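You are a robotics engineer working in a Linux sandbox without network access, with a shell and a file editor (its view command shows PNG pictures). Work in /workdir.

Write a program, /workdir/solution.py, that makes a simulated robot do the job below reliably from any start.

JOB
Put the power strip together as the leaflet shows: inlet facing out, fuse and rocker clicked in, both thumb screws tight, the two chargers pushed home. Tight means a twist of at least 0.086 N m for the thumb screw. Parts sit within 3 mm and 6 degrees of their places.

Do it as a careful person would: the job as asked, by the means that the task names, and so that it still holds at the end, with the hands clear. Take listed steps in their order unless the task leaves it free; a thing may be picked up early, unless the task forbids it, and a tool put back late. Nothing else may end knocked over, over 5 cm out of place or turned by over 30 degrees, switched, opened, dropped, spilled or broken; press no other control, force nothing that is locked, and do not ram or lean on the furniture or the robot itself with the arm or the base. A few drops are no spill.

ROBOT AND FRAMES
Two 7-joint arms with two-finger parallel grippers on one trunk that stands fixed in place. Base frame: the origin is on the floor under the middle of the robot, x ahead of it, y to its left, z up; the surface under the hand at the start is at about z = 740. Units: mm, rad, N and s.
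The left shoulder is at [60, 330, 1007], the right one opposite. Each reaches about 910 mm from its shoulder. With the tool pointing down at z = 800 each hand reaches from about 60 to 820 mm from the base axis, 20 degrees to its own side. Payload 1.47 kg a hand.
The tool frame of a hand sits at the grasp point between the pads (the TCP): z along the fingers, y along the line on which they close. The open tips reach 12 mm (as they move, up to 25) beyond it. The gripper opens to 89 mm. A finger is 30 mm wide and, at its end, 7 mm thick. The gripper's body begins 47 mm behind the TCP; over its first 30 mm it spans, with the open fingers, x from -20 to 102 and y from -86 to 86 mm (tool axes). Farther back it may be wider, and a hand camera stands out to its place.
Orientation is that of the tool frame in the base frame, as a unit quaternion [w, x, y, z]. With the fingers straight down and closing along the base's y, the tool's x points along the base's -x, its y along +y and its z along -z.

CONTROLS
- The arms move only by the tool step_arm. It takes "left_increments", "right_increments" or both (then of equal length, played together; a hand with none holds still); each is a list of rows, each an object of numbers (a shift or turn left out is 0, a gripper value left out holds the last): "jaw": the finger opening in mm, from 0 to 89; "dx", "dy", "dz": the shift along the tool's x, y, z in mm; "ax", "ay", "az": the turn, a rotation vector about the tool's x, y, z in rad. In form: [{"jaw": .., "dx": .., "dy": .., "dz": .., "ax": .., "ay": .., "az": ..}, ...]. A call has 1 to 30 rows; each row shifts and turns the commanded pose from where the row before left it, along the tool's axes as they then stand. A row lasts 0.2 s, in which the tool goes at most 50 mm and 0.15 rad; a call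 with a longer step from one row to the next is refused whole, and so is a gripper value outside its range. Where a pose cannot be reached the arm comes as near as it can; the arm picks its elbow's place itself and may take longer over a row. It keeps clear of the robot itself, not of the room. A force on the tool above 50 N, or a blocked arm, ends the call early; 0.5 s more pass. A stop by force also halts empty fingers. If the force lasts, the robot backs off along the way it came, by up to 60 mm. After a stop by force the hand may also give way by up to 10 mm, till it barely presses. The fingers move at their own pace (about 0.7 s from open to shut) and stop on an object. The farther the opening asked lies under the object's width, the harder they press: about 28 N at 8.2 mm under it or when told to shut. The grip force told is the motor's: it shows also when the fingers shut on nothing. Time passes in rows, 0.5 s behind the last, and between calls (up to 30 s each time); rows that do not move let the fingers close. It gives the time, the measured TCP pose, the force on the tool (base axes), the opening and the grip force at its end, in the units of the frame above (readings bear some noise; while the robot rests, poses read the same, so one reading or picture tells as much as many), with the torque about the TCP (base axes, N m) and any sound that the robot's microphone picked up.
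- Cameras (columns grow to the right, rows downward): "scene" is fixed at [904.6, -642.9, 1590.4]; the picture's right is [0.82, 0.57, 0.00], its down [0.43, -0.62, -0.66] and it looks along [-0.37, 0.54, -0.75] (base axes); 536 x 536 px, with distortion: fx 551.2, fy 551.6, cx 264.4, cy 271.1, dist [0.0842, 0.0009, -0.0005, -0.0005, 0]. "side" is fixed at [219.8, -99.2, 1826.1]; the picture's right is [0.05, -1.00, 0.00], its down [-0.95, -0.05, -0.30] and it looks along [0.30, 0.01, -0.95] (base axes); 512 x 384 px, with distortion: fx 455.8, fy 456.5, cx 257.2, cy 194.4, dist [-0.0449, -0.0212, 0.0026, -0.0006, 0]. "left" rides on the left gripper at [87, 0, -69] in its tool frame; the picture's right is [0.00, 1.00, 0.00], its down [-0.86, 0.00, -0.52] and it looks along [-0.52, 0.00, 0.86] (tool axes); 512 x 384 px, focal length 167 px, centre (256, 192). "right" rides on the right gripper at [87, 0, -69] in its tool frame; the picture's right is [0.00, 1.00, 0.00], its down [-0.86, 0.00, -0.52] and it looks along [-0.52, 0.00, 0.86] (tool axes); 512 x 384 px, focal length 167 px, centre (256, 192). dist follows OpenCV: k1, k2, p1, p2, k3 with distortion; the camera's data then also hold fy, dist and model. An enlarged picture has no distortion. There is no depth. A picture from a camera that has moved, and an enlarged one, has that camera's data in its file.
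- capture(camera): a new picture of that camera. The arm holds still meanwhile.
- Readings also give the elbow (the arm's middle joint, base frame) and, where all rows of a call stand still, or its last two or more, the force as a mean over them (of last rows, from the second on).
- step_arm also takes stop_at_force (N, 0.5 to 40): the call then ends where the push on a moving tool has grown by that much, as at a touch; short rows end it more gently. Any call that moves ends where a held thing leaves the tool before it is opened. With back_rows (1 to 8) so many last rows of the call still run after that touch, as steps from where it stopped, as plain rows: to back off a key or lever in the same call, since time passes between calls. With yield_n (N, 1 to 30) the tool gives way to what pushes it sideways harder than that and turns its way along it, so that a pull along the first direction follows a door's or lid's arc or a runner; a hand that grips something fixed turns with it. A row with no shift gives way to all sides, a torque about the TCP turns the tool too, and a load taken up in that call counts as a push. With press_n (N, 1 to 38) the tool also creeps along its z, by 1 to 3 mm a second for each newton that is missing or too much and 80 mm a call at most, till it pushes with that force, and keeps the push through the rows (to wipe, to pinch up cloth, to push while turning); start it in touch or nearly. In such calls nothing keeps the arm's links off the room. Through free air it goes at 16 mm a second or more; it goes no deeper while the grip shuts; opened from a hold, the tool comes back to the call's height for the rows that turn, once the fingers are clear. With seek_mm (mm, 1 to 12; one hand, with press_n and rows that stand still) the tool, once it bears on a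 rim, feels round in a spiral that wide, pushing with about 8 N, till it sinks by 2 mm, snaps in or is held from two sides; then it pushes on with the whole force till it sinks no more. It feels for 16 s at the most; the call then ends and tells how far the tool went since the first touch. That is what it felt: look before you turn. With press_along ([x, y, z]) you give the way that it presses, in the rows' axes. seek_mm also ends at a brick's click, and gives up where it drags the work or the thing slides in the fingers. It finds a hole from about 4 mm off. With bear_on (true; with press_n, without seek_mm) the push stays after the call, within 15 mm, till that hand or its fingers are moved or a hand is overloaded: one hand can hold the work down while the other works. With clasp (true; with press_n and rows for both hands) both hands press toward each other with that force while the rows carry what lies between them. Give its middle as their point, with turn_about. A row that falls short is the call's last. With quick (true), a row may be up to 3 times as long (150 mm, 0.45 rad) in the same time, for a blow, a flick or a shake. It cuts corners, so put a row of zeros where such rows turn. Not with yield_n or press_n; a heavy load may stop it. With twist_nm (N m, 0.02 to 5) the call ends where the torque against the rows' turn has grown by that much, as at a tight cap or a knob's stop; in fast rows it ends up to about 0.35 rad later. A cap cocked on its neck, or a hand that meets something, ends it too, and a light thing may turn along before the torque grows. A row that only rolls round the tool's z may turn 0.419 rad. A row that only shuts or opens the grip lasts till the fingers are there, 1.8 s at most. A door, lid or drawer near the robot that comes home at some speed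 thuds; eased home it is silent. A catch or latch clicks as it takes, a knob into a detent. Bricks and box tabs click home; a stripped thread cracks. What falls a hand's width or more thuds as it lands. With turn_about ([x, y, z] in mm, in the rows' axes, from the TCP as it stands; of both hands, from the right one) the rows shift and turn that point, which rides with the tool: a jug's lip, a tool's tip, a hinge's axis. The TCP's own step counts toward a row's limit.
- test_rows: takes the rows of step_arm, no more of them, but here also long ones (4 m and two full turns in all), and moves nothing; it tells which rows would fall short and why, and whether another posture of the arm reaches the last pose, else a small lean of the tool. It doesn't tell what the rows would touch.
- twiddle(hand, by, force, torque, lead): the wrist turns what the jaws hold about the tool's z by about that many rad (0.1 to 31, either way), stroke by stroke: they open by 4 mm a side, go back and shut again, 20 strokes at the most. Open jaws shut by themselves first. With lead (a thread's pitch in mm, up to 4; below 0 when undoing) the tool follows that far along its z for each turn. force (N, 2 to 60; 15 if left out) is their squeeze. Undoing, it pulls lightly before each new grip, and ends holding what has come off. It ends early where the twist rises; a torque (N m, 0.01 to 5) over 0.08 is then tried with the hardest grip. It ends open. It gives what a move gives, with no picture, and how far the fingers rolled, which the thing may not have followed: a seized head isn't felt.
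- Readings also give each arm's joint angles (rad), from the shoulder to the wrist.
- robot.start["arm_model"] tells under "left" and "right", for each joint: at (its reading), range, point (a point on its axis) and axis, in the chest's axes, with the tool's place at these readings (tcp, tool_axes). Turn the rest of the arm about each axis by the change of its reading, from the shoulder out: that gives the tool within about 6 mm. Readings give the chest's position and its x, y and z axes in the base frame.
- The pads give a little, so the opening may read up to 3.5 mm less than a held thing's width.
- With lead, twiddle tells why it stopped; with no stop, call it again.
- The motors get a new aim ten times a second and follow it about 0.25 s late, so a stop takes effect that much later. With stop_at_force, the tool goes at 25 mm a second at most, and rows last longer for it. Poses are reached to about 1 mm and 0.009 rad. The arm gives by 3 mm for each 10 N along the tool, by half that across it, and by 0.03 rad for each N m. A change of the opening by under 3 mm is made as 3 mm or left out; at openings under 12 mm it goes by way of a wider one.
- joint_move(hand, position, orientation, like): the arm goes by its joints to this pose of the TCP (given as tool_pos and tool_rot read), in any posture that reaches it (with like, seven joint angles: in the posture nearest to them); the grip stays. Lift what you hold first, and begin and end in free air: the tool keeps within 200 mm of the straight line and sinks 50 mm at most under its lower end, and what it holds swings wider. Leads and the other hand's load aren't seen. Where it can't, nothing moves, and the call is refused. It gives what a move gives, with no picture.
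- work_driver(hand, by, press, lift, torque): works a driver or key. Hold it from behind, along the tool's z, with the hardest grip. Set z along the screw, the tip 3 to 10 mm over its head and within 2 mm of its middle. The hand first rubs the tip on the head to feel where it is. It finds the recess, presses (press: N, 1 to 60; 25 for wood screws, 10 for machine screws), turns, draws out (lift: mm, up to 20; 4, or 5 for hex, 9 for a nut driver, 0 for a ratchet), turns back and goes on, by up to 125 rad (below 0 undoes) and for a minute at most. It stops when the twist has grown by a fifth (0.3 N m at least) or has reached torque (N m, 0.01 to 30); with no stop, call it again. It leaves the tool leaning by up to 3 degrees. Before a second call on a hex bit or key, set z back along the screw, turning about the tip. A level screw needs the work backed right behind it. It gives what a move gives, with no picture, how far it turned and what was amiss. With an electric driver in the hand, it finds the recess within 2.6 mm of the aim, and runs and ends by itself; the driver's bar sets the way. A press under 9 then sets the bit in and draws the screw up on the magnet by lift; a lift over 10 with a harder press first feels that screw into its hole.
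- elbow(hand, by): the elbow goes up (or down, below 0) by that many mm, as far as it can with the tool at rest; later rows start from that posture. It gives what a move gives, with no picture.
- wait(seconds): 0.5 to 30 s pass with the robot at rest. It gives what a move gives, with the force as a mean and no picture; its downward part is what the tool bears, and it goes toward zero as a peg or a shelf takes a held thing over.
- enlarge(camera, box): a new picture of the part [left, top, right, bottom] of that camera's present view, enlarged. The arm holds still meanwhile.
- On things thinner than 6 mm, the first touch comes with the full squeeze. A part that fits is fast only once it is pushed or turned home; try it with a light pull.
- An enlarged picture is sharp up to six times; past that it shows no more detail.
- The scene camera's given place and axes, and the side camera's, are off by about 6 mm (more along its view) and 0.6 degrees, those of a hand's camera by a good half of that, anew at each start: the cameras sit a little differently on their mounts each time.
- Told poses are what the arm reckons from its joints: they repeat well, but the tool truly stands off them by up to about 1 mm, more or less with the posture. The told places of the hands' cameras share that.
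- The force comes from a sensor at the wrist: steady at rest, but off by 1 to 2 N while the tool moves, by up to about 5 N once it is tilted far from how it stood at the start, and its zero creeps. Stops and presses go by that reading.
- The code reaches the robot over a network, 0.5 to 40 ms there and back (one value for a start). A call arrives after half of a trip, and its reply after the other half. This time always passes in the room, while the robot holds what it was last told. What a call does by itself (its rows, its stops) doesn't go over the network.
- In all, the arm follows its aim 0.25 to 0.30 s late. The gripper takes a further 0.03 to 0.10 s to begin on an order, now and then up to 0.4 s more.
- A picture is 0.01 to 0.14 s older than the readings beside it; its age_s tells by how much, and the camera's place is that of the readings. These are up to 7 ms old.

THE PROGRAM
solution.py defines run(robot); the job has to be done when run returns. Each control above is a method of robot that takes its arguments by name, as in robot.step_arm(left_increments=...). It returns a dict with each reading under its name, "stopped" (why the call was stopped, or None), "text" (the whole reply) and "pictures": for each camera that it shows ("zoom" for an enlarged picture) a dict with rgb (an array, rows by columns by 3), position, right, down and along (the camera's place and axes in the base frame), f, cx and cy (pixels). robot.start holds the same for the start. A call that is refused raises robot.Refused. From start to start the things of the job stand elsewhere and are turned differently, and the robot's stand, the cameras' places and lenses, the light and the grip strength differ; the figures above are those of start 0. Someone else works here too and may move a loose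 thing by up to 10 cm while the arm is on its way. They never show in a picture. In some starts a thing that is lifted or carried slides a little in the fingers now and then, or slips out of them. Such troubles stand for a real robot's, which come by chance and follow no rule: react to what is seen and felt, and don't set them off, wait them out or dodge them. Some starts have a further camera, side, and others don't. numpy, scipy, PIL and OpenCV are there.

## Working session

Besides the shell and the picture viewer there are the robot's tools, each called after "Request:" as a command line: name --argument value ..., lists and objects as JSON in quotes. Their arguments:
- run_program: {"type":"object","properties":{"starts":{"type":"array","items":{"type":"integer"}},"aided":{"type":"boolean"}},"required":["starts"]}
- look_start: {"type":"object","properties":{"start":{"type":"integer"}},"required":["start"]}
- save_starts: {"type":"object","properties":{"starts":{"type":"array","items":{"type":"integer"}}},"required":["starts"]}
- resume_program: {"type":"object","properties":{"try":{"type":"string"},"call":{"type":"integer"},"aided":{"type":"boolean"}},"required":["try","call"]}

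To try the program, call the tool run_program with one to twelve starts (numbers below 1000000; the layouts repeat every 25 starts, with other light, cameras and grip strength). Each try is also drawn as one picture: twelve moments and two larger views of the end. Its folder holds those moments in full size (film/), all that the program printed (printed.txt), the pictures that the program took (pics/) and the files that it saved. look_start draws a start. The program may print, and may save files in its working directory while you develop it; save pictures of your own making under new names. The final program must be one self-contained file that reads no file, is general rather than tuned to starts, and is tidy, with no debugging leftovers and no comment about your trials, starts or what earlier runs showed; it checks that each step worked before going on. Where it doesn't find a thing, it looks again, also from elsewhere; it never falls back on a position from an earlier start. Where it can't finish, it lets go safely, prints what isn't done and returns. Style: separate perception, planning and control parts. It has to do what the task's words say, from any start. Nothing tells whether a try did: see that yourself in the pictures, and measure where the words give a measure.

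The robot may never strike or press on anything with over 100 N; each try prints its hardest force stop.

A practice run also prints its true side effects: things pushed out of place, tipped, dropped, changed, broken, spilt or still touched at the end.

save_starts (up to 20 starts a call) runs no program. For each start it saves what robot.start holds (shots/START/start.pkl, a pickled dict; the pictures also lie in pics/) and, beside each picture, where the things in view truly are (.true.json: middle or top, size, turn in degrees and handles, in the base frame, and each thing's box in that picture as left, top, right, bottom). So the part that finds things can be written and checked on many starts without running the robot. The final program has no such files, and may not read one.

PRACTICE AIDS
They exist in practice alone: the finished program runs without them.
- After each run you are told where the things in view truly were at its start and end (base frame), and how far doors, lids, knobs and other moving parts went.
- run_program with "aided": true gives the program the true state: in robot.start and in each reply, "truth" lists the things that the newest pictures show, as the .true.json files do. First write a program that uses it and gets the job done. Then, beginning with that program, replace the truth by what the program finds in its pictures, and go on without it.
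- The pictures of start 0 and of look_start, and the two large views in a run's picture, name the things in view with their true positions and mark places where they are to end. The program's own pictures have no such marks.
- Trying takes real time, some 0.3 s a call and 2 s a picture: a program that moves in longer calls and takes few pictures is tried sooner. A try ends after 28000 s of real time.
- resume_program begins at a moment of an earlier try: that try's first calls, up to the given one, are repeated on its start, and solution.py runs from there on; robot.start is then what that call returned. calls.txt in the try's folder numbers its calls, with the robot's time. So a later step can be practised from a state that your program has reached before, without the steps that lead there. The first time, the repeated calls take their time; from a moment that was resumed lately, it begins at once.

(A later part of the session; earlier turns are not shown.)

```bash
cd /workdir && cat dev/cv.sh; dev/cv.sh '035*1552' 70 | cut -c1-220
```

```text
#!/bin/bash
# cover story of a run
for d in /workdir/runs/$1*; do echo "#### $(basename $d)"; awk '/LETGO 10/{p=1} p' $d/log.txt | grep "^>>\| plan\|TRUE strip cover\|STUDIED cover\|stopped\|FORGET" | sed 's/TRUE strip cover/T/; s/array//; s/stopped in row/sir/; s/(right hand)//; s/(left hand)//; s/{.*}//' | tr -s ' ' | tr -d "'" | cut -c1-140 | head -${2:-50}; done
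#### 035_start1552
>> cover: let go on purpose
 FORGET cover [629. -28. 848.] assemble
 STUDIED cover s0.40 kept False [621.68 -18.92 790.34] 89 130 14s
 STUDIED cover s0.74 kept True [613.27 -27.12 786.02] -90 37 14s
 plan thumb screw [647.36 -28.88 776.45] 18.9s None
== state plan363 call 363 cpu 125
 plan cover [613.27 -27.12 786.02] 2.5s (right, w, 58.0, lean, 37, 0, cost, 3.4, False, ([-0. , 0. , 15.21]))
 #386 t444.5 step r n9 j [ 648.9 -401. 772. ] F [-0.3 0. -0.1] w 58.0 28.1 sir 9 : force
 plan thumb screw [647.36 -28.88 776.45] 21.8s None
== state plan389 call 389 cpu 144
 FORGET thumb screw [647. -29. 776.] bring
>> cover: no grip on the thumb screw was found
 plan thumb screw [633.02 115.71 770.43] 16.3s None
== state plan429 call 429 cpu 175
 FORGET thumb screw [633. 116. 770.] bring
>> cover: no grip on the thumb screw was found
 plan cover [ 648.12 -401.23 756.74] 0.2s (right, w, 58.0, lean, 15, 15, cost, 2.48, True, ([ 0. , 0. , 25.67]))
>> cover: let go on purpose
 FORGET cover [640. -32. 833.] assemble
 STUDIED cover s0.54 kept True [658.59 -64.22 785.78] 90 38 18s
 STUDIED cover s0.76 kept True [658.23 -31.81 785.43] -90 39 17s
 plan cover [658.28 -31.58 785.67] 1.2s (left, w, 58.0, lean, 67, 60, cost, 6.52, True, ([-14. , 0. , 27.63]))
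>> cover: a move fell short: out of reach
 STUDIED cover s0.76 kept True [658.46 -31.7 785.81] -90 38 16s
 plan cover [658.1 -31.39 785.88] 1.1s (right, w, 58.0, lean, 67, 60, cost, 5.27, False, ([-14. , 0. , 16.63]))
>> cover: a move fell short: out of reach
 STUDIED cover s0.80 kept True [658.35 -32.23 786.06] -90 38 17s
 plan thumb screw [629.57 115.34 771.53] 14.2s None
== state plan784 call 784 cpu 423
 plan cover [658.35 -32.23 786.06] 1.3s (right, w, 58.0, lean, 67, 60, cost, 7.75, False, ([-14. , 0. , 16.63]))
>> cover: a move fell short: out of reach
 STUDIED cover s0.81 kept True [658.57 -32.07 786.42] -90 38 16s
 plan thumb screw [629.57 115.34 771.53] 14.8s None
== state plan813 call 813 cpu 459
 plan cover [658.57 -32.07 786.42] 1.3s (right, w, 58.0, lean, 67, 60, cost, 9.92, False, ([-11. , 0. , 35.63]))
>> cover: a move fell short: out of reach
 STUDIED cover s0.81 kept True [658.7 -32.17 786.48] -90 38 17s
 plan cover [658.7 -32.17 786.48] 4.3s (right, w, 58.0, lean, 67, 60, cost, 12.06, False, ([-14. , 0. , 16.63]))
>> cover: a move fell short: out of reach
 STUDIED cover s0.83 kept True [658.54 -32.29 786.44] -90 38 16s
 plan thumb screw [629.57 115.34 771.53] 14.2s None
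== state plan876 call 876 cpu 528
 plan cover [658.54 -32.29 786.44] 4.6s (right, w, 58.0, lean, 67, 60, cost, 14.17, False, ([-11. , 0. , 35.63]))
>> cover: a move fell short: out of reach
>> Giving up: a move fell short: out of reach
>> Not done: cover
```

```bash
cd /workdir && tail -30 runs/035_start1550/printed.txt | cut -c1-220; cat exp/tumble.py
```

```text
# practice only: cover alone, let go beside the posts so that it tumbles
import zlib
_ins = Handler.insert; _n = [0]
def _ins2(s, seat, twin):
    _n[0] += seat is COVER_SEAT
    if seat is COVER_SEAT and _n[0] <= 2:
        a = s.arm; d = (RNG.choice((-1, 1)) * RNG.uniform(3, 25), RNG.uniform(-10, 10), RNG.uniform(0, 20))
        with suppress(Trouble): a.move(shifted(a.aim, d))
        log('LETGO', 10, d); a.set_jaw(a.opening + 14); a.set_jaw(0)
        raise Trouble('let go on purpose')
    return _ins(s, seat, twin)
Handler.insert = _ins2
_os = Assembler.open_seats
Assembler.open_seats = lambda s: [a for a in _os(s) if a is COVER_SEAT or a.kind in (CUP, SWITCH, INLET)]
def main(robot):
    global RNG
    RNG = np.random.default_rng(zlib.crc32(robot.start['pictures']['left']['rgb'].tobytes())); _run(robot)
```

```bash
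cd /workdir && grep -n "fell short" runs/035_start1552/log.txt | head -3; awk '/plan cover \[658.1 /{p=1} p' runs/035_start1552/log.txt | head -30 | cut -c1-200; ls runs/035_start1550; tail -5 runs/035_start1550/log.txt | cut -c1-200
```

```text
665:>> cover: a move fell short: out of reach
756:>> cover: a move fell short: out of reach
789:>> cover: a move fell short: out of reach
 plan cover [658.1  -31.39 785.88] 1.1s ('right', 'w', 58.0, 'lean', 67, 60, 'cost', 5.27, False, array([-14.  ,   0.  ,  16.63]))
  #755 t952.1 join l n0 j  [ 289.6  470.3 1020.3] F [ 0.4 -0.9  0. ] w 88.8 0.1 dq 0.02
  #756 t955.1 join r n0 j  [671.2 -38.4 859.4] F [-0.7  0.4 -0.4] w 88.8 0.1 dq 0.01
  fit#757 tight cover e0.90 c0.97 seen0.56 d [ 0.43 -1.14  0.46] [ 0.04 -0.09  0.  ] at [658.53 -32.52 786.34] 
  #758 t956.4 step r n2 j72.0  [671.3 -38.8 859.5] F [-0.9  0.2 -0.2] w 72.0 0.0 
  #759 t957.3 step r n2 j  [699.9 -39.7 859.9] F [-1.2  0.2 -0.6] w 72.0 0.1  right hand out of reach, approached as far as the arm can: row 2 (row 2: the arm is stretched; short by 16.0 mm and 0.0 ra
>> cover: a move fell short: out of reach
  #760 t958.0 step r n1 j  [699.9 -39.5 863.1] F [-0.8  0.5 -0.3] w 72.0 0.0 
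  #761 t959.2 step r n2 j89.0  [700.  -39.4 863.4] F [-0.8  0.3 -0.3] w 88.8 0.1 
  #762 t961.8 join r n0 j  [626.4 -39.5 987.3] F [-0.6 -0.2  0. ] w 88.8 0.1 dq 0.01
  fit#767 rescan cover e0.91 c0.87 seen1.00 d [0.47 0.47 0.22] [-0.1  -0.06  0.04] at [658.99 -32.05 786.56] 
  ident#768 yellow charger e0.69 c0.90 seen1.00 s0.64 [478. 275. 758.] [ 0.98 -0.   -0.17]
  fit#769 tight thumb screw e0.76 c0.74 seen1.00 d [0.8  0.37 0.14] [-0.    0.   -0.14] at [742.98 168.79 748.47] 
  ident#771 thumb screw e0.00 c0.00 seen0.00 s0.00 [627. -46. 763.] [1. 0. 0.]
  ident#772 thumb screw e0.00 c0.00 seen0.00 s0.00 [623.   4. 763.] [1. 0. 0.]
  ident#773 thumb screw e0.00 c0.00 seen0.00 s0.00 [ 626. -141.  763.] [1. 0. 0.]
  ident#774 thumb screw e0.00 c0.00 seen0.00 s0.00 [626. -94. 763.] [1. 0. 0.]
  ident#775 thumb screw e0.46 c0.00 seen0.88 s0.11 [526. -34. 749.] [1.   0.01 0.08]
  fit#776 rescan fuse e0.68 c0.83 seen1.00 d [ 0.18 -0.18 -0.08] [-0.   -0.01  0.25] at [493.27 -93.15 743.07] 
  ident#777 fuse e0.65 c0.83 seen1.00 s0.57 [493. -93. 743.] [ 1. -0.  0.]
  ident#778 fuse e0.44 c0.04 seen0.54 s0.12 [603. 131. 748.] [1.   0.   0.05]
  #779 t968.4 join r n0 j  [658.6 -29.8 900.6] F [-0.7 -0.3 -0.4] w 88.8 0.1 dq 0.06
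  #781 t971.2 join r n0 j  [661.2 -31.9 901.1] F [-0.6  0.  -0.1] w 88.8 0.0 dq 0.01
  #783 t974.1 join r n0 j  [657.9 -34.4 900.9] F [-0.6 -0.6 -0.2] w 88.8 0.1 dq 0.03
  fit#780 study cover e0.87 c0.88 seen0.90 d [-0.64 -0.17 -0.5 ] [-0.01 -0.01  0.01] at [658.35 -32.23 786.06] 
  fit#782 study cover e0.92 c0.99 seen1.00 d [-0.64 -0.17 -0.5 ] [-0.01 -0.01  0.01] at [658.35 -32.23 786.06] 
  fit#784 study cover e0.86 c0.76 seen0.88 d [-0.64 -0.17 -0.5 ] [-0.01 -0.01  0.01] at [658.35 -32.23 786.06] 
  STUDIED cover s0.80 kept True [658.35 -32.23 786.06] -90 38 17s
== state 10g call 784 cpu 409
STEP 10 cover
calls.txt
f0060_rescan.jpg
f0071_rescan.jpg
f0076_rescan.jpg
f0089_rescan.jpg
f0090_rescan.jpg
f0091_rescan.jpg
f0092_rescan.jpg
f0093_rescan.jpg
f0094_rescan.jpg
f0101_rescan.jpg
f0112_rescan.jpg
f0113_rescan.jpg
f0114_rescan.jpg
f0115_rescan.jpg
f0120_follow.jpg
f0121_follow.jpg
f0134_rescan.jpg
f0136_rescan.jpg
f0138_rescan.jpg
f0139_rescan.jpg
f0140_rescan.jpg
f0144_study.jpg
f0146_study.jpg
f0148_study.jpg
f0150_tight.jpg
f0156_held.jpg
f0159_held.jpg
f0160_locate.jpg
f0162_held.jpg
f0167_locate.jpg
f0168_inspect.jpg
f0170_follow.jpg
f0171_follow.jpg
f0172_follow.jpg
f0178_held.jpg
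f0181_held.jpg
f0182_locate.jpg
f0184_held.jpg
f0191_locate.jpg
f0192_inspect.jpg
f0195_follow.jpg
f0201_held.jpg
f0204_held.jpg
f0206_held.jpg
f0207_locate.jpg
f0209_held.jpg
f0215_locate.jpg
f0216_inspect.jpg
f0218_follow.jpg
f0224_held.jpg
f0227_held.jpg
f0229_held.jpg
f0230_locate.jpg
f0232_held.jpg
f0238_locate.jpg
f0239_inspect.jpg
f0241_follow.jpg
f0242_follow.jpg
f0248_held.jpg
f0251_held.jpg
f0252_locate.jpg
f0254_held.jpg
f0260_locate.jpg
f0261_inspect.jpg
f0263_follow.jpg
f0264_follow.jpg
f0265_follow.jpg
f0271_held.jpg
f0281_held.jpg
f0283_held.jpg
f0284_locate.jpg
f0286_held.jpg
f0292_locate.jpg
f0293_inspect.jpg
f0295_follow.jpg
f0301_held.jpg
f0304_held.jpg
f0317_rescan.jpg
f0318_rescan.jpg
f0319_rescan.jpg
f0320_rescan.jpg
f0326_study.jpg
f0328_study.jpg
f0330_study.jpg
f0331_locate.jpg
f0332_inspect.jpg
f0333_locate.jpg
f0334_inspect.jpg
f0335_locate.jpg
f0336_inspect.jpg
f0337_locate.jpg
f0338_inspect.jpg
f0339_locate.jpg
f0340_inspect.jpg
f0342_locate.jpg
f0343_inspect.jpg
f0345_tight.jpg
f0351_held.jpg
f0356_held.jpg
f0367_follow.jpg
f0373_held.jpg
f0377_held.jpg
f0379_held.jpg
f0381_held.jpg
f0383_held.jpg
f0400_study.jpg
f0402_study.jpg
f0404_study.jpg
f0406_locate.jpg
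f0407_inspect.jpg
f0408_locate.jpg
f0409_inspect.jpg
f0410_locate.jpg
f0411_inspect.jpg
f0412_locate.jpg
f0413_inspect.jpg
f0414_locate.jpg
f0415_inspect.jpg
f0416_locate.jpg
f0417_inspect.jpg
f0419_locate.jpg
f0420_inspect.jpg
f0422_tight.jpg
f0428_held.jpg
f0431_held.jpg
f0444_rescan.jpg
f0448_rescan.jpg
f0451_study.jpg
f0453_study.jpg
f0455_study.jpg
f0457_study.jpg
f0459_study.jpg
f0461_study.jpg
f0464_follow.jpg
f0465_follow.jpg
f0466_tight.jpg
f0472_tight.jpg
f0473_tight.jpg
f0476_rescan.jpg
f0481_follow.jpg
f0482_tight.jpg
f0483_follow.jpg
f0489_held.jpg
f0494_held.jpg
f0505_follow.jpg
f0511_held.jpg
f0516_held.jpg
f0518_held.jpg
f0527_follow.jpg
f0533_rescan.jpg
f0537_study.jpg
f0539_study.jpg
f0541_study.jpg
f0548_tight.jpg
f0553_locate.jpg
f0554_inspect.jpg
f0555_locate.jpg
f0556_inspect.jpg
f0557_locate.jpg
f0558_inspect.jpg
f0559_locate.jpg
f0560_inspect.jpg
f0561_locate.jpg
f0562_inspect.jpg
f0563_locate.jpg
f0564_inspect.jpg
f0566_locate.jpg
f0567_inspect.jpg
f0569_tight.jpg
f0575_held.jpg
f0578_held.jpg
f0580_held.jpg
f0588_inspect.jpg
film
film.png
fits.pkl
log.txt
pics
printed.txt
solution.py
state_10.pkl
state_10b.pkl
state_10c.pkl
state_10d.pkl
state_10e.pkl
state_4.pkl
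state_4b.pkl
state_5.pkl
state_6.pkl
state_7.pkl
state_8.pkl
state_9.pkl
state_end.pkl
  #589 t729.6 step r n5 j  [586.1 -71.3 887.3] F [ 0.  -0.2 -0.3] w 88.4 0.0 
  #590 t731.9 join r n0 j  [ 497.8 -362.4 1017.7] F [ 0.  -0.3  0.2] w 88.4 0.1 dq 0.13
  #591 t734.0 join r n0 j  [ 289.5 -469.5 1020.1] F [ 0.  -0.2  0.3] w 88.4 0.1 dq 0.01
>> The power strip is assembled.
== state end call 591 cpu 169
```

```bash
cd /workdir && cat src/80_work.py
```

```text
FAR_VIEWS = (340, 130), (350, 0, -350)
CLOSE_VIEWS = (90, 240, 390), (480, 240, 0, -240, -480)
HEAVIEST = 3.2      # N, more than any one part weighs


class Body:
    """Gets about and looks about, with one hand at a time while the other waits aside."""

    def __init__(self, robot):
        self.scene = Scene()
        self.arms = {hand: Arm(robot, hand) for hand in HANDS}
        self.arm = self.arms["right"]
        self.held = None
        self.intent = None          # the pose of the tool that is being worked toward

    def room(self):
        return Room(self.scene, [self.held and self.held.thing])

    def load(self):
        """Points of the hand and of what it holds, in the tool's axes."""
        hand = hand_outline(self.arm.opening, self.arm.opening)
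        if not self.held:
            return hand
        points = self.held.thing.kind.shape.points
        return np.vstack([hand, carry(self.held.pose, points[some_of(len(points), 200)])])

    def travel(self, tool, like=None):
        """Goes to a pose in free air; first up, if there is no free way from where the hand is."""
        room = self.room()
        joints = room.posture(self.arm.hand, tool, like)[0]
        for _ in range(0 if joints is None else 3):
            if way := room.way(self.arm.hand, self.arm.joints, joints, self.load()):
                for start, end in itertools.pairwise([self.arm.joints, *way]):
                    self.arm.swing(start, end)
                return
            self.withdraw(40)
        raise Trouble("no free way was found for the arm")

    def hover_over(self, tool, like):
        self.intent = tool
        self.travel(shifted(tool, max(self.room().rise_needed(tool, self.load()), 30 if self.held else 50) * Z), like)

    def withdraw(self, least=0):
        """Goes straight up, slowly at first, till the hand and its load are clear, or as far as the arm reaches."""
        start, rise = self.arm.aim, min(max(self.room().rise_needed(self.arm.pose, self.load()), least), 150)
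        heights = np.r_[np.arange(WARY, min(rise, 16), WARY), np.arange(30, rise, 15), rise]
        poses = [shifted(start, height * Z) for height in heights]
        self.arm.follow([pose for pose in poses if pose is poses[0] or len(postures(self.arm.hand, pose)[0])])

    def leave(self):
        self.withdraw(45)
        self.arm.set_jaw(WIDEST)

    def park(self):
        self.travel(PARKED[self.arm.hand])

    def use(self, hand):
        if hand != self.arm.hand:
            self.park()
            self.arm = self.arms[hand]

    def prepare(self):
        """Learns the colours, the table and the cameras' places on the hands."""
        for arm in self.arms.values():
            arm.camera.learn_colours(arm.camera.picture((256, 192), 1))
            self.scene.learn_table(arm.camera.picture((256, 192), 1))
            for opening in (WIDEST, 60, 36, 16):
                arm.set_jaw(opening)
                arm.camera.study_fingers()
            arm.set_jaw(WIDEST)
        self.use("left")

    def look_at(self, point, distance, yaw=0, slant=0):
        """Brings a camera over a point, the busy hand's if that can do it. Tells whether it got there."""
        for hand in sorted(HANDS, key=lambda hand: length(point - SHOULDERS[hand]) + 60 * (hand != self.arm.hand)):
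            tool = viewpoint(self.room(), hand, point, distance, yaw, slant)
            if tool is not None:
                with suppress(Trouble):
                    self.use(hand)
                    self.travel(tool)
                    return True
        return False

    def study(self, thing):
        """Goes round a thing to measure it from several sides."""
        corners, thing.disturbed = carry(thing.pose, thing.kind.shape.corners), False
        pictures = [self.scene.close_up(self.arm.camera, corners, 35, [thing]) for yaw in (110, 0, -110)
                    if self.look_at(thing.position, 200, yaw * DEG, 28 * DEG)]
        if len(pictures) > 1:
            self.scene.study(pictures, thing)

    def look_over(self, point, distance, yaw=0):
        """Scans the table around a point, and studies what has been disturbed."""
        if self.look_at(point * (X + Y) + TABLE * Z, distance, yaw):
            self.scene.scan(self.arm.camera)
        for thing in [thing for thing in self.scene.things if thing.loose and thing.disturbed]:
            self.study(thing)

    def outlooks(self, aheads, asides):
        """Points spread over the table, from its left to its right."""
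        origin = np.array([self.scene.table_low[0], (self.scene.table_low[1] + self.scene.table_high[1]) / 2, TABLE])
        return [origin + (ahead, aside, 0) for aside in asides for ahead in aheads]

    def survey(self):
        for point in self.outlooks(*FAR_VIEWS):
            self.look_over(point, 370)

    def look_for_lost(self):
        """Looks from several sides at where things were lost from sight."""
        for kind, place in list(self.scene.last_places.items()):
            for distance, yaw in ((330, 0), (260, 90), (260, -90)):
                if kind in self.scene.missing():
                    self.look_over(place, distance, yaw * DEG)

    def find(self, kind):
        """Looks for a missing thing all over the table, then closer and from other sides."""
        near = self.scene.last_places.get(kind, self.arm.pose[:3, 3])
        for grid, distance, yaw in ((FAR_VIEWS, 370, 0), (CLOSE_VIEWS, 260, 70)):
            for k, point in enumerate(sorted(self.outlooks(*grid), key=lambda point: length(point - near))):
                if kind in self.scene.missing():
                    self.look_over(point, distance, (-1) ** k * yaw * DEG)
        if kind in self.scene.missing():
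            raise Trouble(f"the {kind.name} wasn't found")


class Handler(Body):
    """Picks parts up, puts them down and sets them into their seats."""

    def locate(self, seat, margin=60):
        return locate_seat(self.scene, self.arm.camera, seat, self.held, margin)

    def check_held(self):
        if not measure_held(self.scene, self.arm.camera, self.held):
            raise Trouble(f"the {self.held.thing.kind.name} isn't made out between the fingers")

    def approach(self, things, goal):
        """Plans a carry and comes to hover over its thing, till what is seen from there bears the plan out."""
        for _ in range(3):
            thing, transfer = plan_fetch(self.scene, things, goal)
            if not transfer:
                self.scene.forget(min(things, key=lambda thing: thing.score))
                raise Trouble(f"no grip on the {things[0].kind.name} was found")
            grip, twin = transfer.grip, inverse(thing.pose) @ transfer.source.part
            tool = transfer.source.part @ grip.tool
            gap = Room(self.scene, [thing]).gap(tool, grip.width, grip.opening())
            self.use(transfer.hand)
            self.hover_over(tool, transfer.source.joints)
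            if not self.look_again(thing):
                self.look_over(thing.position, 240, heading(tool[:3, 0]) + 90 * DEG)
                if not {thing, *things} <= set(self.scene.things):
                    self.intent = None
                    raise Trouble("a part isn't where it was")
                self.use(transfer.hand)
                self.hover_over(tool, transfer.source.joints)
                self.look_again(thing)
            transfer.source.part = thing.pose @ twin
            change, tool = offset(transfer.source.part @ grip.tool, tool), transfer.source.part @ grip.tool
            if (length(change[:3]) < 15 and length(change[3:]) < 8 * DEG
                    and Room(self.scene, [thing]).gap(tool, grip.width, grip.opening()) > min(0.7 * gap, 2)):
                return thing, transfer
        raise Trouble("what is seen doesn't bear any plan out")

    def look_again(self, thing):
        """Measures a thing and its neighbours anew. Tells whether it shows well and none of them has gone."""
        sights = {other: self.scene.follow(self.arm.camera, other) for other in self.scene.things
                  if other.loose and other.distance_to(thing.position) < 100}
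        thing.disturbed = sights[thing] == "gone" or (thing.score < GOOD and not thing.studied)
        return sights[thing] == "seen" and not thing.disturbed and "gone" not in sights.values()

    def pick(self, thing, transfer):
        arm, grip, room = self.arm, transfer.grip, Room(self.scene, [thing])
        tool = transfer.source.part @ grip.tool
        opening = next((grip.opening(play) for play in (14, 11, 8)
                        if room.gap(tool, grip.width, grip.opening(play)) > 2.5), grip.opening())
        tips = carry(tool, hand_outline(grip.width, opening))
        height = (tips[:, 2] - self.scene.ground(tips)).min()
        thing.disturbed, thing.studied = True, False
        arm.set_jaw(opening)
        unladen, along_pads = arm.force[2], Z - tool[2, 1] * tool[:3, 1]
        arm.move(shifted(tool, along_pads * (arm.aim - tool)[2, 3] / along_pads[2]))
        arm.move_warily(shifted(tool, max(3 - height, 0) * Z))
        if height < 3:
            touched = arm.feel(shifted(tool, -(height + 4) * Z), GENTLE / 2, 3)
            rise = max(height - 0.8, 0) + fingertip(grip.width) - fingertip(opening)
            arm.move(shifted(arm.aim, rise * Z) if touched else tool)
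        arm.set_jaw(0)
        if not within(arm.opening - grip.width, max(-4.5, -0.6 * grip.width), 3):
            width = arm.opening
            arm.set_jaw(opening)
            raise Trouble(f"the fingers shut to {width:.1f} mm, not on the {thing.kind.name}")
        self.held, arm.gripped_width = Held(thing, inverse(grip.tool)), min(arm.opening, grip.width)
        self.lift(unladen)

    def lift(self, unladen):
        """Raises the part just gripped. If its weight shows that more is coming along, it is left where it was."""
        arm, start = self.arm, self.arm.aim
        self.withdraw(30)
        if unladen - arm.force[2] > HEAVIEST:
            arm.feel(start, force=10)
            self.let_go(LEAST_PLAY)
            raise Trouble("the part is fast to something")
        self.check_held()

    def carry_over(self, transfer, goal):
        """Brings the held part over where it is to go, and chooses that anew whenever it has slid in the fingers."""
        reached = None
        for _ in range(4):
            transfer = revise_transfer(self.scene, self.held, transfer, goal)
            if not transfer:
                break
            if transfer is reached:
                return transfer
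            self.hover_over(transfer.target.part @ inverse(self.held.pose), transfer.target.joints)
            self.check_held()
            reached = transfer
        raise Trouble(f"the {self.held.thing.kind.name} can't be set down as it sits in the fingers")

    def let_go(self, play):
        thing, thing.pose, self.held = self.held.thing, self.arm.pose @ self.held.pose, None
        self.arm.set_jaw(max(self.arm.opening + (26 if canted(self.arm.aim) else play), 12))
        if canted(self.arm.aim):
            self.arm.move_warily(drawn_back(self.arm.aim))
        self.leave()

    def height_over(self, part):
        return (self.arm.pose @ self.held.pose - part)[2, 3]

    def lower(self, part, way_in=()):
        """Lowers the held part, by way of any offsets from a pose, till it bears on something or is under that."""
        bottom = shifted(self.arm.aim, -self.height_over(part) * Z)
        for shift in (*way_in, -3.5 * Z):
            if self.arm.feel(shifted(bottom, shift)):
                break

    def put_down(self, part):
        thing = self.held.thing
        self.arm.move_warily(shifted(part, 7 * Z) @ inverse(self.held.pose))
        self.lower(part)
        self.let_go(10)
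        thing.pose = resting(thing.kind, nearest_rest(thing.kind, part[:3, :3]), thing.position, TABLE)
        thing.disturbed = False

    def line_up(self, seat, twin):
        """Brings the held part just over its seat, as measured from close by. Gives the pose to let it go in."""
        for _ in range(2):
            part = shifted(self.locate(seat), seat.standoff * Z) @ twin
            entry = max(5 - self.room().headroom(carry(part, seat.kind.shape.points)), 7)
            self.arm.move_warily(shifted(part, entry * Z) @ inverse(self.held.pose))
            before = self.held.pose
            self.check_held()
            if length(carry(self.held.pose - before, seat.kind.shape.corners)).max() < 1:
                break
        return part

    def insert(self, seat, twin):
        """Sets the held part into its seat, feeling for that if it lands on the rim."""
        for _ in range(3):
            part = self.line_up(seat, twin)
            self.lower(part, [part[:3, :3] @ shift for shift in seat.way_in])
            if within(self.height_over(part), *RIM):
                self.arm.seek()
            if self.height_over(part) < min(RIM):
                return self.let_go(LEAST_PLAY)
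            self.withdraw(15)
            self.check_held()
            self.hover_over(part @ inverse(self.held.pose), self.arm.joints)
        raise Trouble(f"the {seat.kind.name} doesn't go into its seat")

    def bring(self, things, seat=None):
        """Takes one of the things to a seat, by way of the table as often as need be, or else out of the way."""
        for _ in range(6):
            goal = seat and shifted(expected_pose(self.scene, seat), seat.standoff * Z)
            thing, transfer = self.approach(things, goal)
            self.pick(thing, transfer)
            transfer = self.carry_over(transfer, goal)
            if transfer.final:
                self.insert(seat, inverse(goal) @ transfer.target.part)
                return thing
            self.put_down(transfer.target.part)
            if thing in things and not seat:
                return thing
            things = [thing] if thing in things else things
        raise Trouble(f"the {things[0].kind.name} doesn't come to lie as planned")

    def free_hand(self):
        """After trouble: goes clear, and lays what the fingers may still hold on a bare piece of the table."""
        arm, held = self.arm, self.held
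        arm.gripped_width = 0.0
        if held:
            held.thing.pose = arm.pose @ held.pose
            self.scene.forget(held.thing)
            with suppress(Trouble):
                self.withdraw(30)
                if arm.opening > 1.5:
                    self.lay_aside()
            with suppress(Trouble):
                if arm.opening > 1.5:
                    return self.let_go(12)
            self.held = None
        with suppress(Trouble):
            self.leave()

    def lay_aside(self):
        """Feels its way down to the table, on the nearest bare spot that the hand can get to as it is turned."""
        arm, room, load = self.arm, self.room(), self.load()
        part = carry(arm.aim @ self.held.pose, self.held.thing.kind.shape.corners)
        for spot in bare_spots(room, part)[:90:2]:
            tool = shifted(arm.aim, np.r_[spot - part.mean(0)[:2], TABLE - carry(arm.aim, load)[:, 2].min()])
            if room.working_posture(arm.hand, tool)[0] is not None:
                self.hover_over(shifted(tool, 20 * Z), arm.joints)
                break
        arm.feel(shifted(arm.aim, (TABLE - arm.aim[2, 3]) * Z), 2 * GENTLE)
        self.scene.last_places[self.held.thing.kind] = arm.pose[:3, 3]
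```

```bash
cd /workdir && cat src/90_job.py
```

```text
PUSHES = (8, 14, 19, 24, 29, 34, 38, 38)
SCREW_PITCH, SCREW_TORQUE = 0.7, 0.12
FUSE_PLAY = 0.3
MOST_ATTEMPTS, MOST_TROUBLES = 3, 10


class Assembler(Handler):
    """Fills the seats in their order, and checks each before it goes on."""

    def __init__(self, robot):
        super().__init__(robot)
        self.troubles = dict.fromkeys(SEATS, 0)

    def inspect(self, thing, seat, good):
        """Measures how a part lies in its seat, from other sides too before it is taken not to be good."""
        misfit = inspect_seat(self.scene, self.arm.camera, thing, seat)
        for yaw in (55 * DEG, -55 * DEG):
            if not (misfit and good(misfit)) and self.look_at(thing.position, 180, yaw, 28 * DEG):
                misfit = inspect_seat(self.scene, self.arm.camera, thing, seat) or misfit
        if not misfit:
            self.scene.forget(thing)
        if not (misfit and good(misfit)):
            raise Trouble(f"the {seat.kind.name} doesn't sit as it should")
        return misfit

    def review(self):
        """Checks that the parts still in view are in their seats. Cups over one that isn't have to come out too."""
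        seated = [thing for seat in SEATS for thing in self.scene.things if thing.seat is seat]
        for k, thing in enumerate(seated):
            stack = [later for later in seated[k:] if later.encloses(thing.points).any()]
            if not thing.seat.finish and len(stack) < 4 and all(later.kind is CUP for later in stack[1:]):
                try:
                    self.inspect(thing, thing.seat, Misfit.home)
                except Trouble:
                    for part in stack:
                        part.seat = None
                    raise

    def reach_over(self, thing, seat, height, opening, most_lean, **options):
        """Hovers over a seat. Gives the tool's pose, in the seat's axes, that has the fingertips so high over it."""
        home = expected_pose(self.scene, seat)
        plan = plan_touch(Room(self.scene, [thing]), self.arm.hand, shifted(home, height * Z), opening, most_lean,
                          **options)
        if not plan:
            raise Trouble(f"no hand reaches the {seat.kind.name} from above")
        hand, tool, joints = plan
        self.use(hand)
        self.hover_over(tool, joints)
        return inverse(home) @ tool

    def centre(self, thing, seat):
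        """The fuse has little play between its end stops: pinches its ends till it lies midway between them."""
        error, bias = misfit_of(self.scene, thing, seat).across, 0.0
        for _ in range(4):
            if abs(error) < FUSE_PLAY and not (thing.attempts and not bias):
                break
            on_seat, arm = self.reach_over(thing, seat, 2.8, 32, 0, yaws=2), self.arm
            arm.set_jaw(39)
            arm.feel(self.locate(seat, 18) @ on_seat, 2 * GENTLE)
            for dither in (0.3, 0, 0.5, 0.2, 0.7, 0.1, 0.6, 0.4):
                home = self.locate(seat, 18)
                across = np.cross(Z, home[:3, 0])
                tool = shifted(home @ on_seat, bias * across)
                missing = (tool - arm.camera.last_tool)[:3, 3] @ across
                if abs(missing) < 0.6 * FUSE_PLAY:
                    break
                arm.move(shifted(tool, 0.5 * missing * across + dither * Z))
            arm.set_jaw(30)
            arm.set_jaw(38)
            self.leave()
            error = self.inspect(thing, seat, Misfit.entered).across
            bias -= 0.6 * error

    def press_till_click(self, tool):
        """Pushes harder and harder toward a pose of the tool, unless the fingers slip past that."""
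        for force in PUSHES:
            if not self.clicked() and (self.arm.pose - tool)[2, 3] > -6:
                self.arm.press(force)

    def plug_in(self, thing, seat):
        """Pushes a charger in by its sides, which softens its snap."""
        on_seat, arm = self.reach_over(thing, seat, 18, 48, 0, yaws=2), self.arm
        tool = self.locate(seat) @ on_seat
        arm.set_jaw(48)
        arm.move_warily(shifted(tool, 10 * Z))
        arm.set_jaw(0)
        self.press_till_click(tool)
        arm.set_jaw(48)
        self.leave()

    def push_on(self, thing, seat):
        """Pushes on a part with shut fingers. Tells whether they feel it to be all the way down."""
        top = (seat.kind.shape.points @ seat.pose[2, :3]).max()
        on_seat, arm = self.reach_over(thing, seat, top, 0, 30 * DEG), self.arm
        tool = self.locate(seat) @ on_seat
        arm.set_jaw(0)
        arm.move_warily(shifted(tool, (seat.standoff + 7) * Z))
        arm.feel(shifted(tool, -5 * Z))
        self.press_till_click(tool)
        down = abs(arm.pose - tool)[2, 3] < 0.7
        self.leave()
        return down

    def click_in(self, thing, seat):
        self.inspect(thing, seat, Misfit.entered)
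        if seat.finish == "clip":
            self.centre(thing, seat)
        thing.attempts += 1
        push = self.plug_in if seat.finish == "plug" and thing.attempts == 1 else self.push_on
        down = push(thing, seat)
        if not (self.clicked() or (down and thing.attempts == MOST_ATTEMPTS)):
            raise Trouble(f"the {seat.kind.name} didn't click")

    def tighten(self, thing, seat):
        """Turns a screw down by its head till it is tight. One that binds before it is down is backed off first."""
        self.inspect(thing, seat, Misfit.entered)
        on_seat, arm, tight = self.reach_over(thing, seat, 3, 18, 0), self.arm, False
        for _ in range(8):
            misfit = inspect_seat(self.scene, arm.camera, thing, seat)
            if tight and not (misfit and misfit.high > 2):
                return self.leave()
            if tight:
                arm.twiddle(-7, -SCREW_PITCH, 2 * SCREW_TORQUE)
            elif misfit and misfit.entered():
                arm.set_jaw(min(arm.opening, 34))
                place = thing.position + (on_seat[2, 3] - min(misfit.high, 0)) * Z
                arm.move_warily(frame(arm.aim[:3, :3], place))
            else:
                raise Trouble("the thumb screw isn't seen to stand in its hole")
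            tight = arm.twiddle(16, SCREW_PITCH, SCREW_TORQUE)
        thing.attempts += 1
        raise Trouble("the thumb screw doesn't come tight")

    def clicked(self):
        return any(arm.heard_click for arm in self.arms.values())

    def supply(self, seat):
        """Gives the part that has entered a seat, after bringing one there if none has."""
        scene, kind = self.scene, seat.kind
        self.look_for_lost()
        if kind in scene.last_places or not scene.spare(kind):
            self.find(kind)
        for thing in scene.spare(kind):
            misfit = misfit_of(scene, thing, seat)
            stuck = thing.attempts == MOST_ATTEMPTS and not self.clicked()
            if (misfit.entered() if seat.finish else misfit.home()) and not stuck:
                return thing
        afresh = self.troubles[seat] % 3 == 2
        while strays := [thing for thing in scene.strays() if afresh or thing.kind is not kind]:
            self.bring(strays[:1])
        if self.troubles[seat] and not scene.strays():
            self.review()
        if not scene.spare(kind):
            raise Trouble(f"the {kind.name} was lost from sight")
        thing = self.bring(scene.strays() or scene.spare(kind), seat)
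        thing.attempts = 0
        return thing

    def fill(self, seat):
        thing = self.supply(seat)
        if seat.finish == "screw":
            self.tighten(thing, seat)
        elif not seat.finish:
            self.inspect(thing, seat, Misfit.home)
        elif not self.clicked():
            self.click_in(thing, seat)
        thing.seat, thing.pose = seat, expected_pose(self.scene, seat)
        for arm in self.arms.values():
            arm.heard_click = False

    def open_seats(self):
        return [seat for seat in SEATS if all(thing.seat is not seat for thing in self.scene.things)]

    def assemble(self):
        self.prepare()
        self.survey()
        self.find(BASE)
        while seats := self.open_seats():
            try:
                self.intent = None
                self.fill(seats[0])
            except Trouble as trouble:
                print(f"{seats[0].kind.name}: {trouble}")
                self.troubles[seats[0]] += 1
                if self.troubles[seats[0]] == MOST_TROUBLES:
                    raise
                if self.intent is not None:
                    self.scene.setbacks.append(self.intent)
                place = self.arm.pose[:3, 3]
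                self.free_hand()
                self.look_over(place, 330)


def run(robot):
    assembler = Assembler(robot)
    try:
        assembler.assemble()
    except Trouble as trouble:
        print(f"Giving up: {trouble}")
    finally:
        assembler.free_hand()
        with suppress(Trouble):
            assembler.park()
        left = ", ".join(seat.kind.name for seat in assembler.open_seats())
        print(f"Not done: {left}" if left else "The power strip is assembled.")
```

```bash
cd /workdir && sed -n 55,175p src/50_reach.py
```

```text
        np.arctan2(side * upper[:, 2, 1], -side * upper[:, 2, 0]), bend, np.arctan2(-wrist[:, 0, 1], wrist[:, 1, 1]),
        np.arctan2(-wrist[:, 2, 0], wrist[:, 2, 2]), roll]
    level = unit(np.cross(Z, out))
    swivel = np.arctan2(dot(inward, level), -dot(inward, np.cross(out, level)))
    awkward = (0.5 * swivel ** 2 + 0.08 * joints[:, 4] ** 2 + 0.02 * roll ** 2 + 4 * np.maximum(stretch - 0.85, 0)
               + 1.5 * np.maximum(0.4 - np.abs(joints[:, 5]), 0) ** 2 + (joints[:, 5] < 0.15))
    possible = (within(stretch, -0.75, 0.985) & (np.abs(cosine) < 1) & (np.abs(swivel) < 1.3)
                & within(joints, JOINTS_LOW + 0.15, JOINTS_HIGH - 0.15).all(1))
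    return joints[possible], awkward[possible]


def clear_of_other_arm(hand, points):
    """Whether the points (second last axis) keep away from the parked arm, as seen from above."""
    other = HANDS[1 - HANDS.index(hand)]
    along_arm = np.linspace(SHOULDERS[other], PARKED[other][:3, 3], 3)
    return length((points[..., None, :] - along_arm)[..., :2]).min((-1, -2)) > 205


def canted(tool):
    """Whether the hand lies on its side, with one finger under what it holds."""
    return abs(tool[2, 1]) > MOST_CANT


def drawn_back(tool):
    return shifted(tool, -42 * tool[:3, 2] * (X + Y))


class Room:
    """What the arm, the hand and a held part have to keep clear of."""
    CELL, CELLS, CORNER = 5, (300, 480), np.array([-200, -1200])

    def __init__(self, scene, without=()):
        self.scene, self._near = scene, {}
        self.points = np.vstack([np.empty((0, 3)), *(thing.points for thing in scene.things if thing not in without)])
        self.places = self.CORNER + self.CELL * np.stack(np.indices(self.CELLS), -1)
        tops = np.full(self.CELLS, TABLE, np.float32)
        np.maximum.at(tops, self.cells(self.points), self.points[:, 2])
        bare = (tops == TABLE) & within(self.places, scene.table_low, scene.table_high).all(2)
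        self.elbow_room = self.CELL * cv2.distanceTransform(np.uint8(bare), cv2.DIST_L2, 5)
        tops[~within(self.places[..., 1], min(scene.table_low[1], -600), max(scene.table_high[1], 600))] = 2000
        self.heights = cv2.dilate(tops, cv2.getStructuringElement(cv2.MORPH_ELLIPSE, (7, 7)))

    def cells(self, points):
        index = np.clip(np.int32(np.rint((points[..., :2] - self.CORNER) / self.CELL)), 0, np.array(self.CELLS) - 1)
        return index[..., 0], index[..., 1]

    def headroom(self, points):
        """The least height of the points (second last axis) over what is under or close beside them."""
        return (points[..., 2] - self.heights[self.cells(points)]).min(-1)

    def gap(self, tool, shut, opened, most=6):
        """The distance, if under most, between the hand and the nearest thing. The fingertips are tried first."""
        hand, to_hand = hand_shape(round(shut), round(opened)), inverse(tool @ FINGER_AXES)
        tips = tuple(carry(tool, 20 * Z).round(-1))
        if tips not in self._near:
            self._near[tips] = self.points[length(self.points - tips) < 35][::3]
        return hand.gap_to(carry(to_hand, self._near[tips]), 1) and hand.gap_to(carry(to_hand, self.points), most)

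    def misgivings(self, tools):
        """A cost for poses of the tool like those at which something has gone wrong."""
        return sum(2.5 * np.exp(-(((tools - failed) * (2.2, 2.2, 2.2, 0.03)) ** 2).sum((-1, -2)))
                   for failed in self.scene.setbacks)

    def posture(self, hand, tool, like=None):
        """The best joint angles for a pose, or the nearest to given ones, and their cost; none and inf if none do."""
        joints, costs = postures(hand, tool)
        costs = costs if like is None else 0.2 * costs + length(joints - like) ** 2
        for index in np.split(costs.argsort(), [1]) if len(joints) else ():
            undersides = arm_at(hand, joints[index])[1]
            clear = index[(self.headroom(undersides) > 15) & clear_of_other_arm(hand, undersides)]
            if len(clear):
                return joints[clear[0]], costs[clear[0]]
        return None, np.inf

    def working_posture(self, hand, tool, height=70):
        """The same for a pose that the tool has to come down to, from a height over it, and get away from again."""
        joints, cost = self.posture(hand, tool)
        free = cost < np.inf and len(postures(hand, shifted(tool, height * Z))[0])
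        if free and canted(tool):
            free = self.gap(drawn_back(tool), 0, 60) and self.posture(hand, drawn_back(tool))[1] < np.inf
        return (joints, cost) if free else (None, np.inf)

    def rise_needed(self, tool, load):
        """How far the tool has to go up before it and its load (points in its axes) can be moved about."""
        return max(25 - self.headroom(carry(tool, load)), 0)

    def passable(self, hand, start, end, load):
        tools, undersides = arm_at(hand, np.linspace(start, end, 3 + int(30 * np.abs(end - start).max())))
        heights = self.headroom(np.array([carry(tool, load) for tool in tools]))
        return self.headroom(undersides)[1:].min() > 5 and heights.min() > min(12, heights[0] - 3, heights[-1] - 3)

    def way(self, hand, start, end, load):
        """Postures to pass through, up to the end: as low a way as is free, drawn in toward the robot if need be."""
        ends = list(zip(arm_at(hand, np.array([start, end]))[0], (start, end)))
        for inward, up in ((0, 0), (0, 40), (60, 30), (0, 90), (140, 70), (60, 160), (240, 130), (160, 260)):
            first, second = (self.posture(hand, shifted(tool, up * Z + np.clip(pull, -inward, inward)), joints)[0]
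                             for tool, joints in ends
                             for pull in [np.clip(tool[:3, 3], (330, -300, 0), (330, 300, np.inf)) - tool[:3, 3]])
            for vias in ([first], [second], [first, second]) if up else ([],):
                stations = [start, *vias, end]
                if all(via is not None for via in vias) and all(
                        self.passable(hand, a, b, load) for a, b in itertools.pairwise(stations)):
                    return stations[1:]
        return None


def viewpoint(room, hand, point, distance, yaw, slant):
    """A pose of the tool that has its camera look down on a point at a slant, or as nearly so as the arm reaches."""
    rotation = turn(yaw * Z) @ FINGERS_DOWN @ turn((10 * DEG - slant / 2) * Y)
    eye = point + distance * turn(yaw * Z) @ turn(slant * Y) @ Z
    upright = frame(rotation, eye - rotation @ CAMERA_IN_TOOL[:3, 3])
    for lean in np.arange(0, 50, 7) * DEG:
        tool = swung(upright, lean * unit(np.cross(Z, SHOULDERS[hand] - point)), point)
        if not room.rise_needed(tool, hand_outline(0, WIDEST)) and room.posture(hand, tool)[1] < 1:
            return tool
    return None
```

```bash
cd /workdir && sed -n 55,260p src/60_plan.py
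```

```text
class Hold:
    """A part's pose and the posture of the arm that holds it there."""
    part: np.ndarray
    joints: np.ndarray


@dataclass
class Transfer:
    """One carry of a part: which hand takes it how, where from and where to, and the cost of its whole route."""
    hand: str
    grip: Grip
    source: Hold
    target: Hold
    cost: float
    final: bool


class Placement:
    """A part at a pose, and what it costs either hand to hold it there by each grip.

    The costs begin as estimates and are worked out in full only for the grips that come into question."""
    ALLOWANCE = 0.4

    def __init__(self, room, kind, pose, grips, in_seat=False):
        self.room, self.grips, self.joints = room, grips, {}
        twins = pose @ kind.twins
        self.twins = twins[(np.abs(twins[:, 2, :3] @ grips.tools[:, :3, 1].T) < kind.most_cant).any(1)]
        tools = self.twins[:, None] @ grips.tools
        lean, cant = np.arccos(np.clip(-tools[..., 2, 2], -1, 1)), np.abs(tools[..., 2, 1])
        height = (grips.outlines @ self.twins[:, 2, :3].T).min(1).T + pose[2, 3] - TABLE
        fit = (height > 0.1) & (lean < 92 * DEG) & (cant < kind.most_cant) & (in_seat * grips.costs < MAKESHIFT)
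        costs = np.where(fit, grips.costs / 2, np.inf) + room.misgivings(tools)
        costs += (1.0 if in_seat else 0.6) * lean ** 2 + 3 * cant + 0.6 / np.clip(height, 1, 4)
        flanges = tools[..., :3, 3] - WRIST_TO_TCP[2] * tools[..., :3, 2]
        self.costs = self.ALLOWANCE + np.float32([
            costs + np.interp(length(flanges - SHOULDERS[hand]), (660, 725), (0, 0.3), right=np.inf) for hand in HANDS])
        self.lowest = self.costs.min(1, initial=np.inf)

    def work_out(self, hand, twin, index):
        grip = self.grips.each[index]
        tool = self.twins[twin] @ grip.tool
        gap, joints, cost = self.room.gap(tool, grip.width, grip.opening()), None, np.inf
        if gap > 0.2:
            joints, cost = self.room.working_posture(HANDS[hand], tool)
        else:
            self.costs[:, twin, index] = np.inf
        self.joints[hand, twin, index] = joints
        self.costs[hand, twin, index] += cost + closeness(gap) - self.ALLOWANCE
        self.lowest[:, index] = self.costs[:, :, index].min(1)

    def hold(self, hand, index):
        """The cheapest way for a hand to hold the part by a grip, or None if its cost had to be worked out first."""
        key = hand, self.costs[hand, :, index].argmin(), index
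        return Hold(self.twins[key[1]], self.joints[key]) if key in self.joints else self.work_out(*key)


def closeness(gap):
    """The cost of passing things so closely."""
    return 2.5 / (gap + 0.3) - 0.39


def cheapest_route(source, stops, targets, limit):
    """The first carry of the cheapest route to one of the targets, by way of any of the stops."""
    nodes = [source, *targets, *stops]
    lowest = np.array([node.lowest.ravel() for node in nodes])
    links = np.array([(row + lowest).min(1) for row in lowest], float)
    while targets:
        costs, before = dijkstra(links + STOP_COST, indices=0, return_predecessors=True)
        route = [1 + costs[1:1 + len(targets)].argmin()]
        if costs[route[0]] - STOP_COST >= limit:
            break
        while route[0]:
            route.insert(0, before[route[0]])
        keys = [(node, *divmod((lowest[a] + lowest[b]).argmin(), len(source.grips.each)))
                for a, b in itertools.pairwise(route) for node in (a, b)]
        changed = next((node for node, hand, index in [keys[-1], *keys] if not nodes[node].hold(hand, index)), None)
        if changed is None:
            _, hand, index = keys[0]
            return Transfer(HANDS[hand], source.grips.each[index], source.hold(hand, index),
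                            nodes[route[1]].hold(hand, index), costs[route[-1]] - STOP_COST, len(route) == 2)
        lowest[changed] = nodes[changed].lowest.ravel()
        links[changed] = links[:, changed] = (lowest[changed] + lowest).min(1)
    return None


def bare_spots(room, outline, drawbacks=None):
    """Places on the table for the middle of an outline, the best first: with room around it, and close to it."""
    places, middle = room.places[::4, ::4][room.elbow_room[::4, ::4] > 25], outline.mean(0)[:2]
    space = np.minimum(room.elbow_room[room.cells(places[:, None] + outline[:, :2] - middle)].min(1), 55)
    costs = drawbacks(places) if drawbacks else 0.1 * length(places - middle)
    costs = costs + sum(30 * (length(places - tool[:2, 3]) < 50) for tool in room.scene.setbacks)
    return places[np.argsort(costs - space + 1e3 * (space < 15))]


def table_stops(room, kind, near, grips):
    """Free places to put a part down, in each way that it can lie: close to a point, and where both hands reach."""
    def reaches(places):
        return np.array([length(places - SHOULDERS[hand][:2]) for hand in HANDS])

    wishes = (lambda places: 0.1 * np.abs(reaches(places).min(0) - 480) + 0.03 * length(places - near[:2]),
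              lambda places: 0.15 * np.maximum(reaches(places).max(0), 560))
    stops = []
    for up, yaw in itertools.product(kind.rests + kind.unsteady, np.arange(12) * 30 * DEG):
        if abs(up[2]) < 1 or yaw < 1.99 * np.pi / kind.symmetry:
            rotation = turn(yaw * Z) @ turn(aligning(up, Z))
            outline = kind.shape.points[some_of(len(kind.shape.points), 80)] @ rotation.T
            for place in {tuple(bare_spots(room, outline, wish)[0] - outline.mean(0)[:2]) for wish in wishes}:
                stops.append(Placement(room, kind, resting(kind, rotation, place, TABLE), grips))
    return stops


def plan_transfer(scene, thing, goal=None):
    """The next carry that brings a part toward a goal pose or, if there is none, out of the way."""
    room, kind, grips = Room(scene, [thing]), thing.kind, grips_of(thing.kind)
    source = Placement(room, kind, thing.pose, grips)
    if goal is None:
        aside = cheapest_route(source, [], table_stops(room, kind, thing.position, grips), 40)
        return aside and replace(aside, final=False)
    targets = [Placement(room, kind, goal, grips, in_seat=True)]
    direct = cheapest_route(source, [], targets, 9)
    if direct and direct.cost < 5:
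        return direct
    stops = table_stops(room, kind, thing.position, grips)
    return cheapest_route(source, stops, targets, direct.cost if direct else 40) or direct


def best_hold(placements, hand, limit):
    """The best hold at one of these placements for a hand that has its part already, and so only one grip."""
    key = HANDS.index(hand), 0
    while (best := min(placements, key=lambda placement: placement.lowest[key])).lowest[key] < limit:
        if hold := best.hold(*key):
            return hold
    return None


def revise_transfer(scene, held, transfer, goal):
    """The carry as it can still be made if the part has come to sit otherwise in the fingers, or None."""
    room, kind, grip = Room(scene, [held.thing]), held.thing.kind, replace(transfer.grip, tool=inverse(held.pose))
    tips = corners_of(box(16, grip.width / 2, around(fingertip(grip.width), 1), ""))
    if length(carry(grip.tool, tips) - carry(transfer.grip.tool, tips)).max() < 2:
        return transfer
    grips = Grips([replace(grip, cost=0)])
    for pose, limit in ((goal, 9 if transfer.final else 3), (transfer.target.part, 9)):
        if pose is not None and (hold := best_hold([Placement(room, kind, pose, grips)], transfer.hand, limit)):
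            return replace(transfer, grip=grip, target=hold, final=pose is goal)
    hold = best_hold(table_stops(room, kind, held.thing.position, grips), transfer.hand, 9)
    return hold and replace(transfer, grip=grip, target=hold, final=False)


def plan_fetch(scene, things, goal):
    """The thing to take next and its carry: the handiest of these things, or one in their way, or one to topple."""
    gaps = {other: min(other.distance_to(thing.position) for thing in things)
            for other in scene.things if other.loose and other not in things}
    neighbours = sorted((other for other in gaps if gaps[other] < 65), key=gaps.get)
    upturned = [thing for thing in things if thing.kind.unsteady and thing.pose[2, 2] < -0.5]
    for candidates, aim in [(things, goal), *(([other], None) for other in upturned + neighbours[:2])]:
        plans = [(thing, transfer) for thing in candidates if (transfer := plan_transfer(scene, thing, aim))]
        if plans:
            return min(plans, key=lambda plan: plan[1].cost)
    return None, None


def plan_touch(room, busy_hand, spot, opening, most_lean, yaws=12):
    """The hand, the tool's pose and the posture for bringing the fingertips down on a spot.

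    The fingers close along the spot's y, or one of so many directions spread evenly from there."""
    options, point = [], spot[:3, 3]
    for hand, lean, yaw in itertools.product(HANDS, np.arange(0, most_lean + 0.01, 5 * DEG), np.arange(yaws) / yaws):
        rotation = turn((2 * np.pi * yaw + heading(spot[:3, 0])) * Z) @ FINGERS_DOWN
        axis = unit(np.cross(Z, SHOULDERS[hand] - point))
        rotation = turn(lean * max([*rotation.T, *-rotation.T], key=axis.dot)) @ rotation
        tips = hand_outline(opening, opening) @ rotation.T
        tool = frame(rotation, point - tips[tips[:, 2] < tips[:, 2].min() + 0.5].mean(0))
        joints, cost = room.working_posture(hand, tool, 52)
        cost += 4 * lean + 20 * abs(rotation[2, 0]) + 0.3 * (hand != busy_hand) + room.misgivings(tool)
        if cost < np.inf:
            options.append((cost + closeness(room.gap(tool, opening, opening)), hand, tool, joints))
    return min(options, key=lambda option: option[0])[1:] if options else None
```

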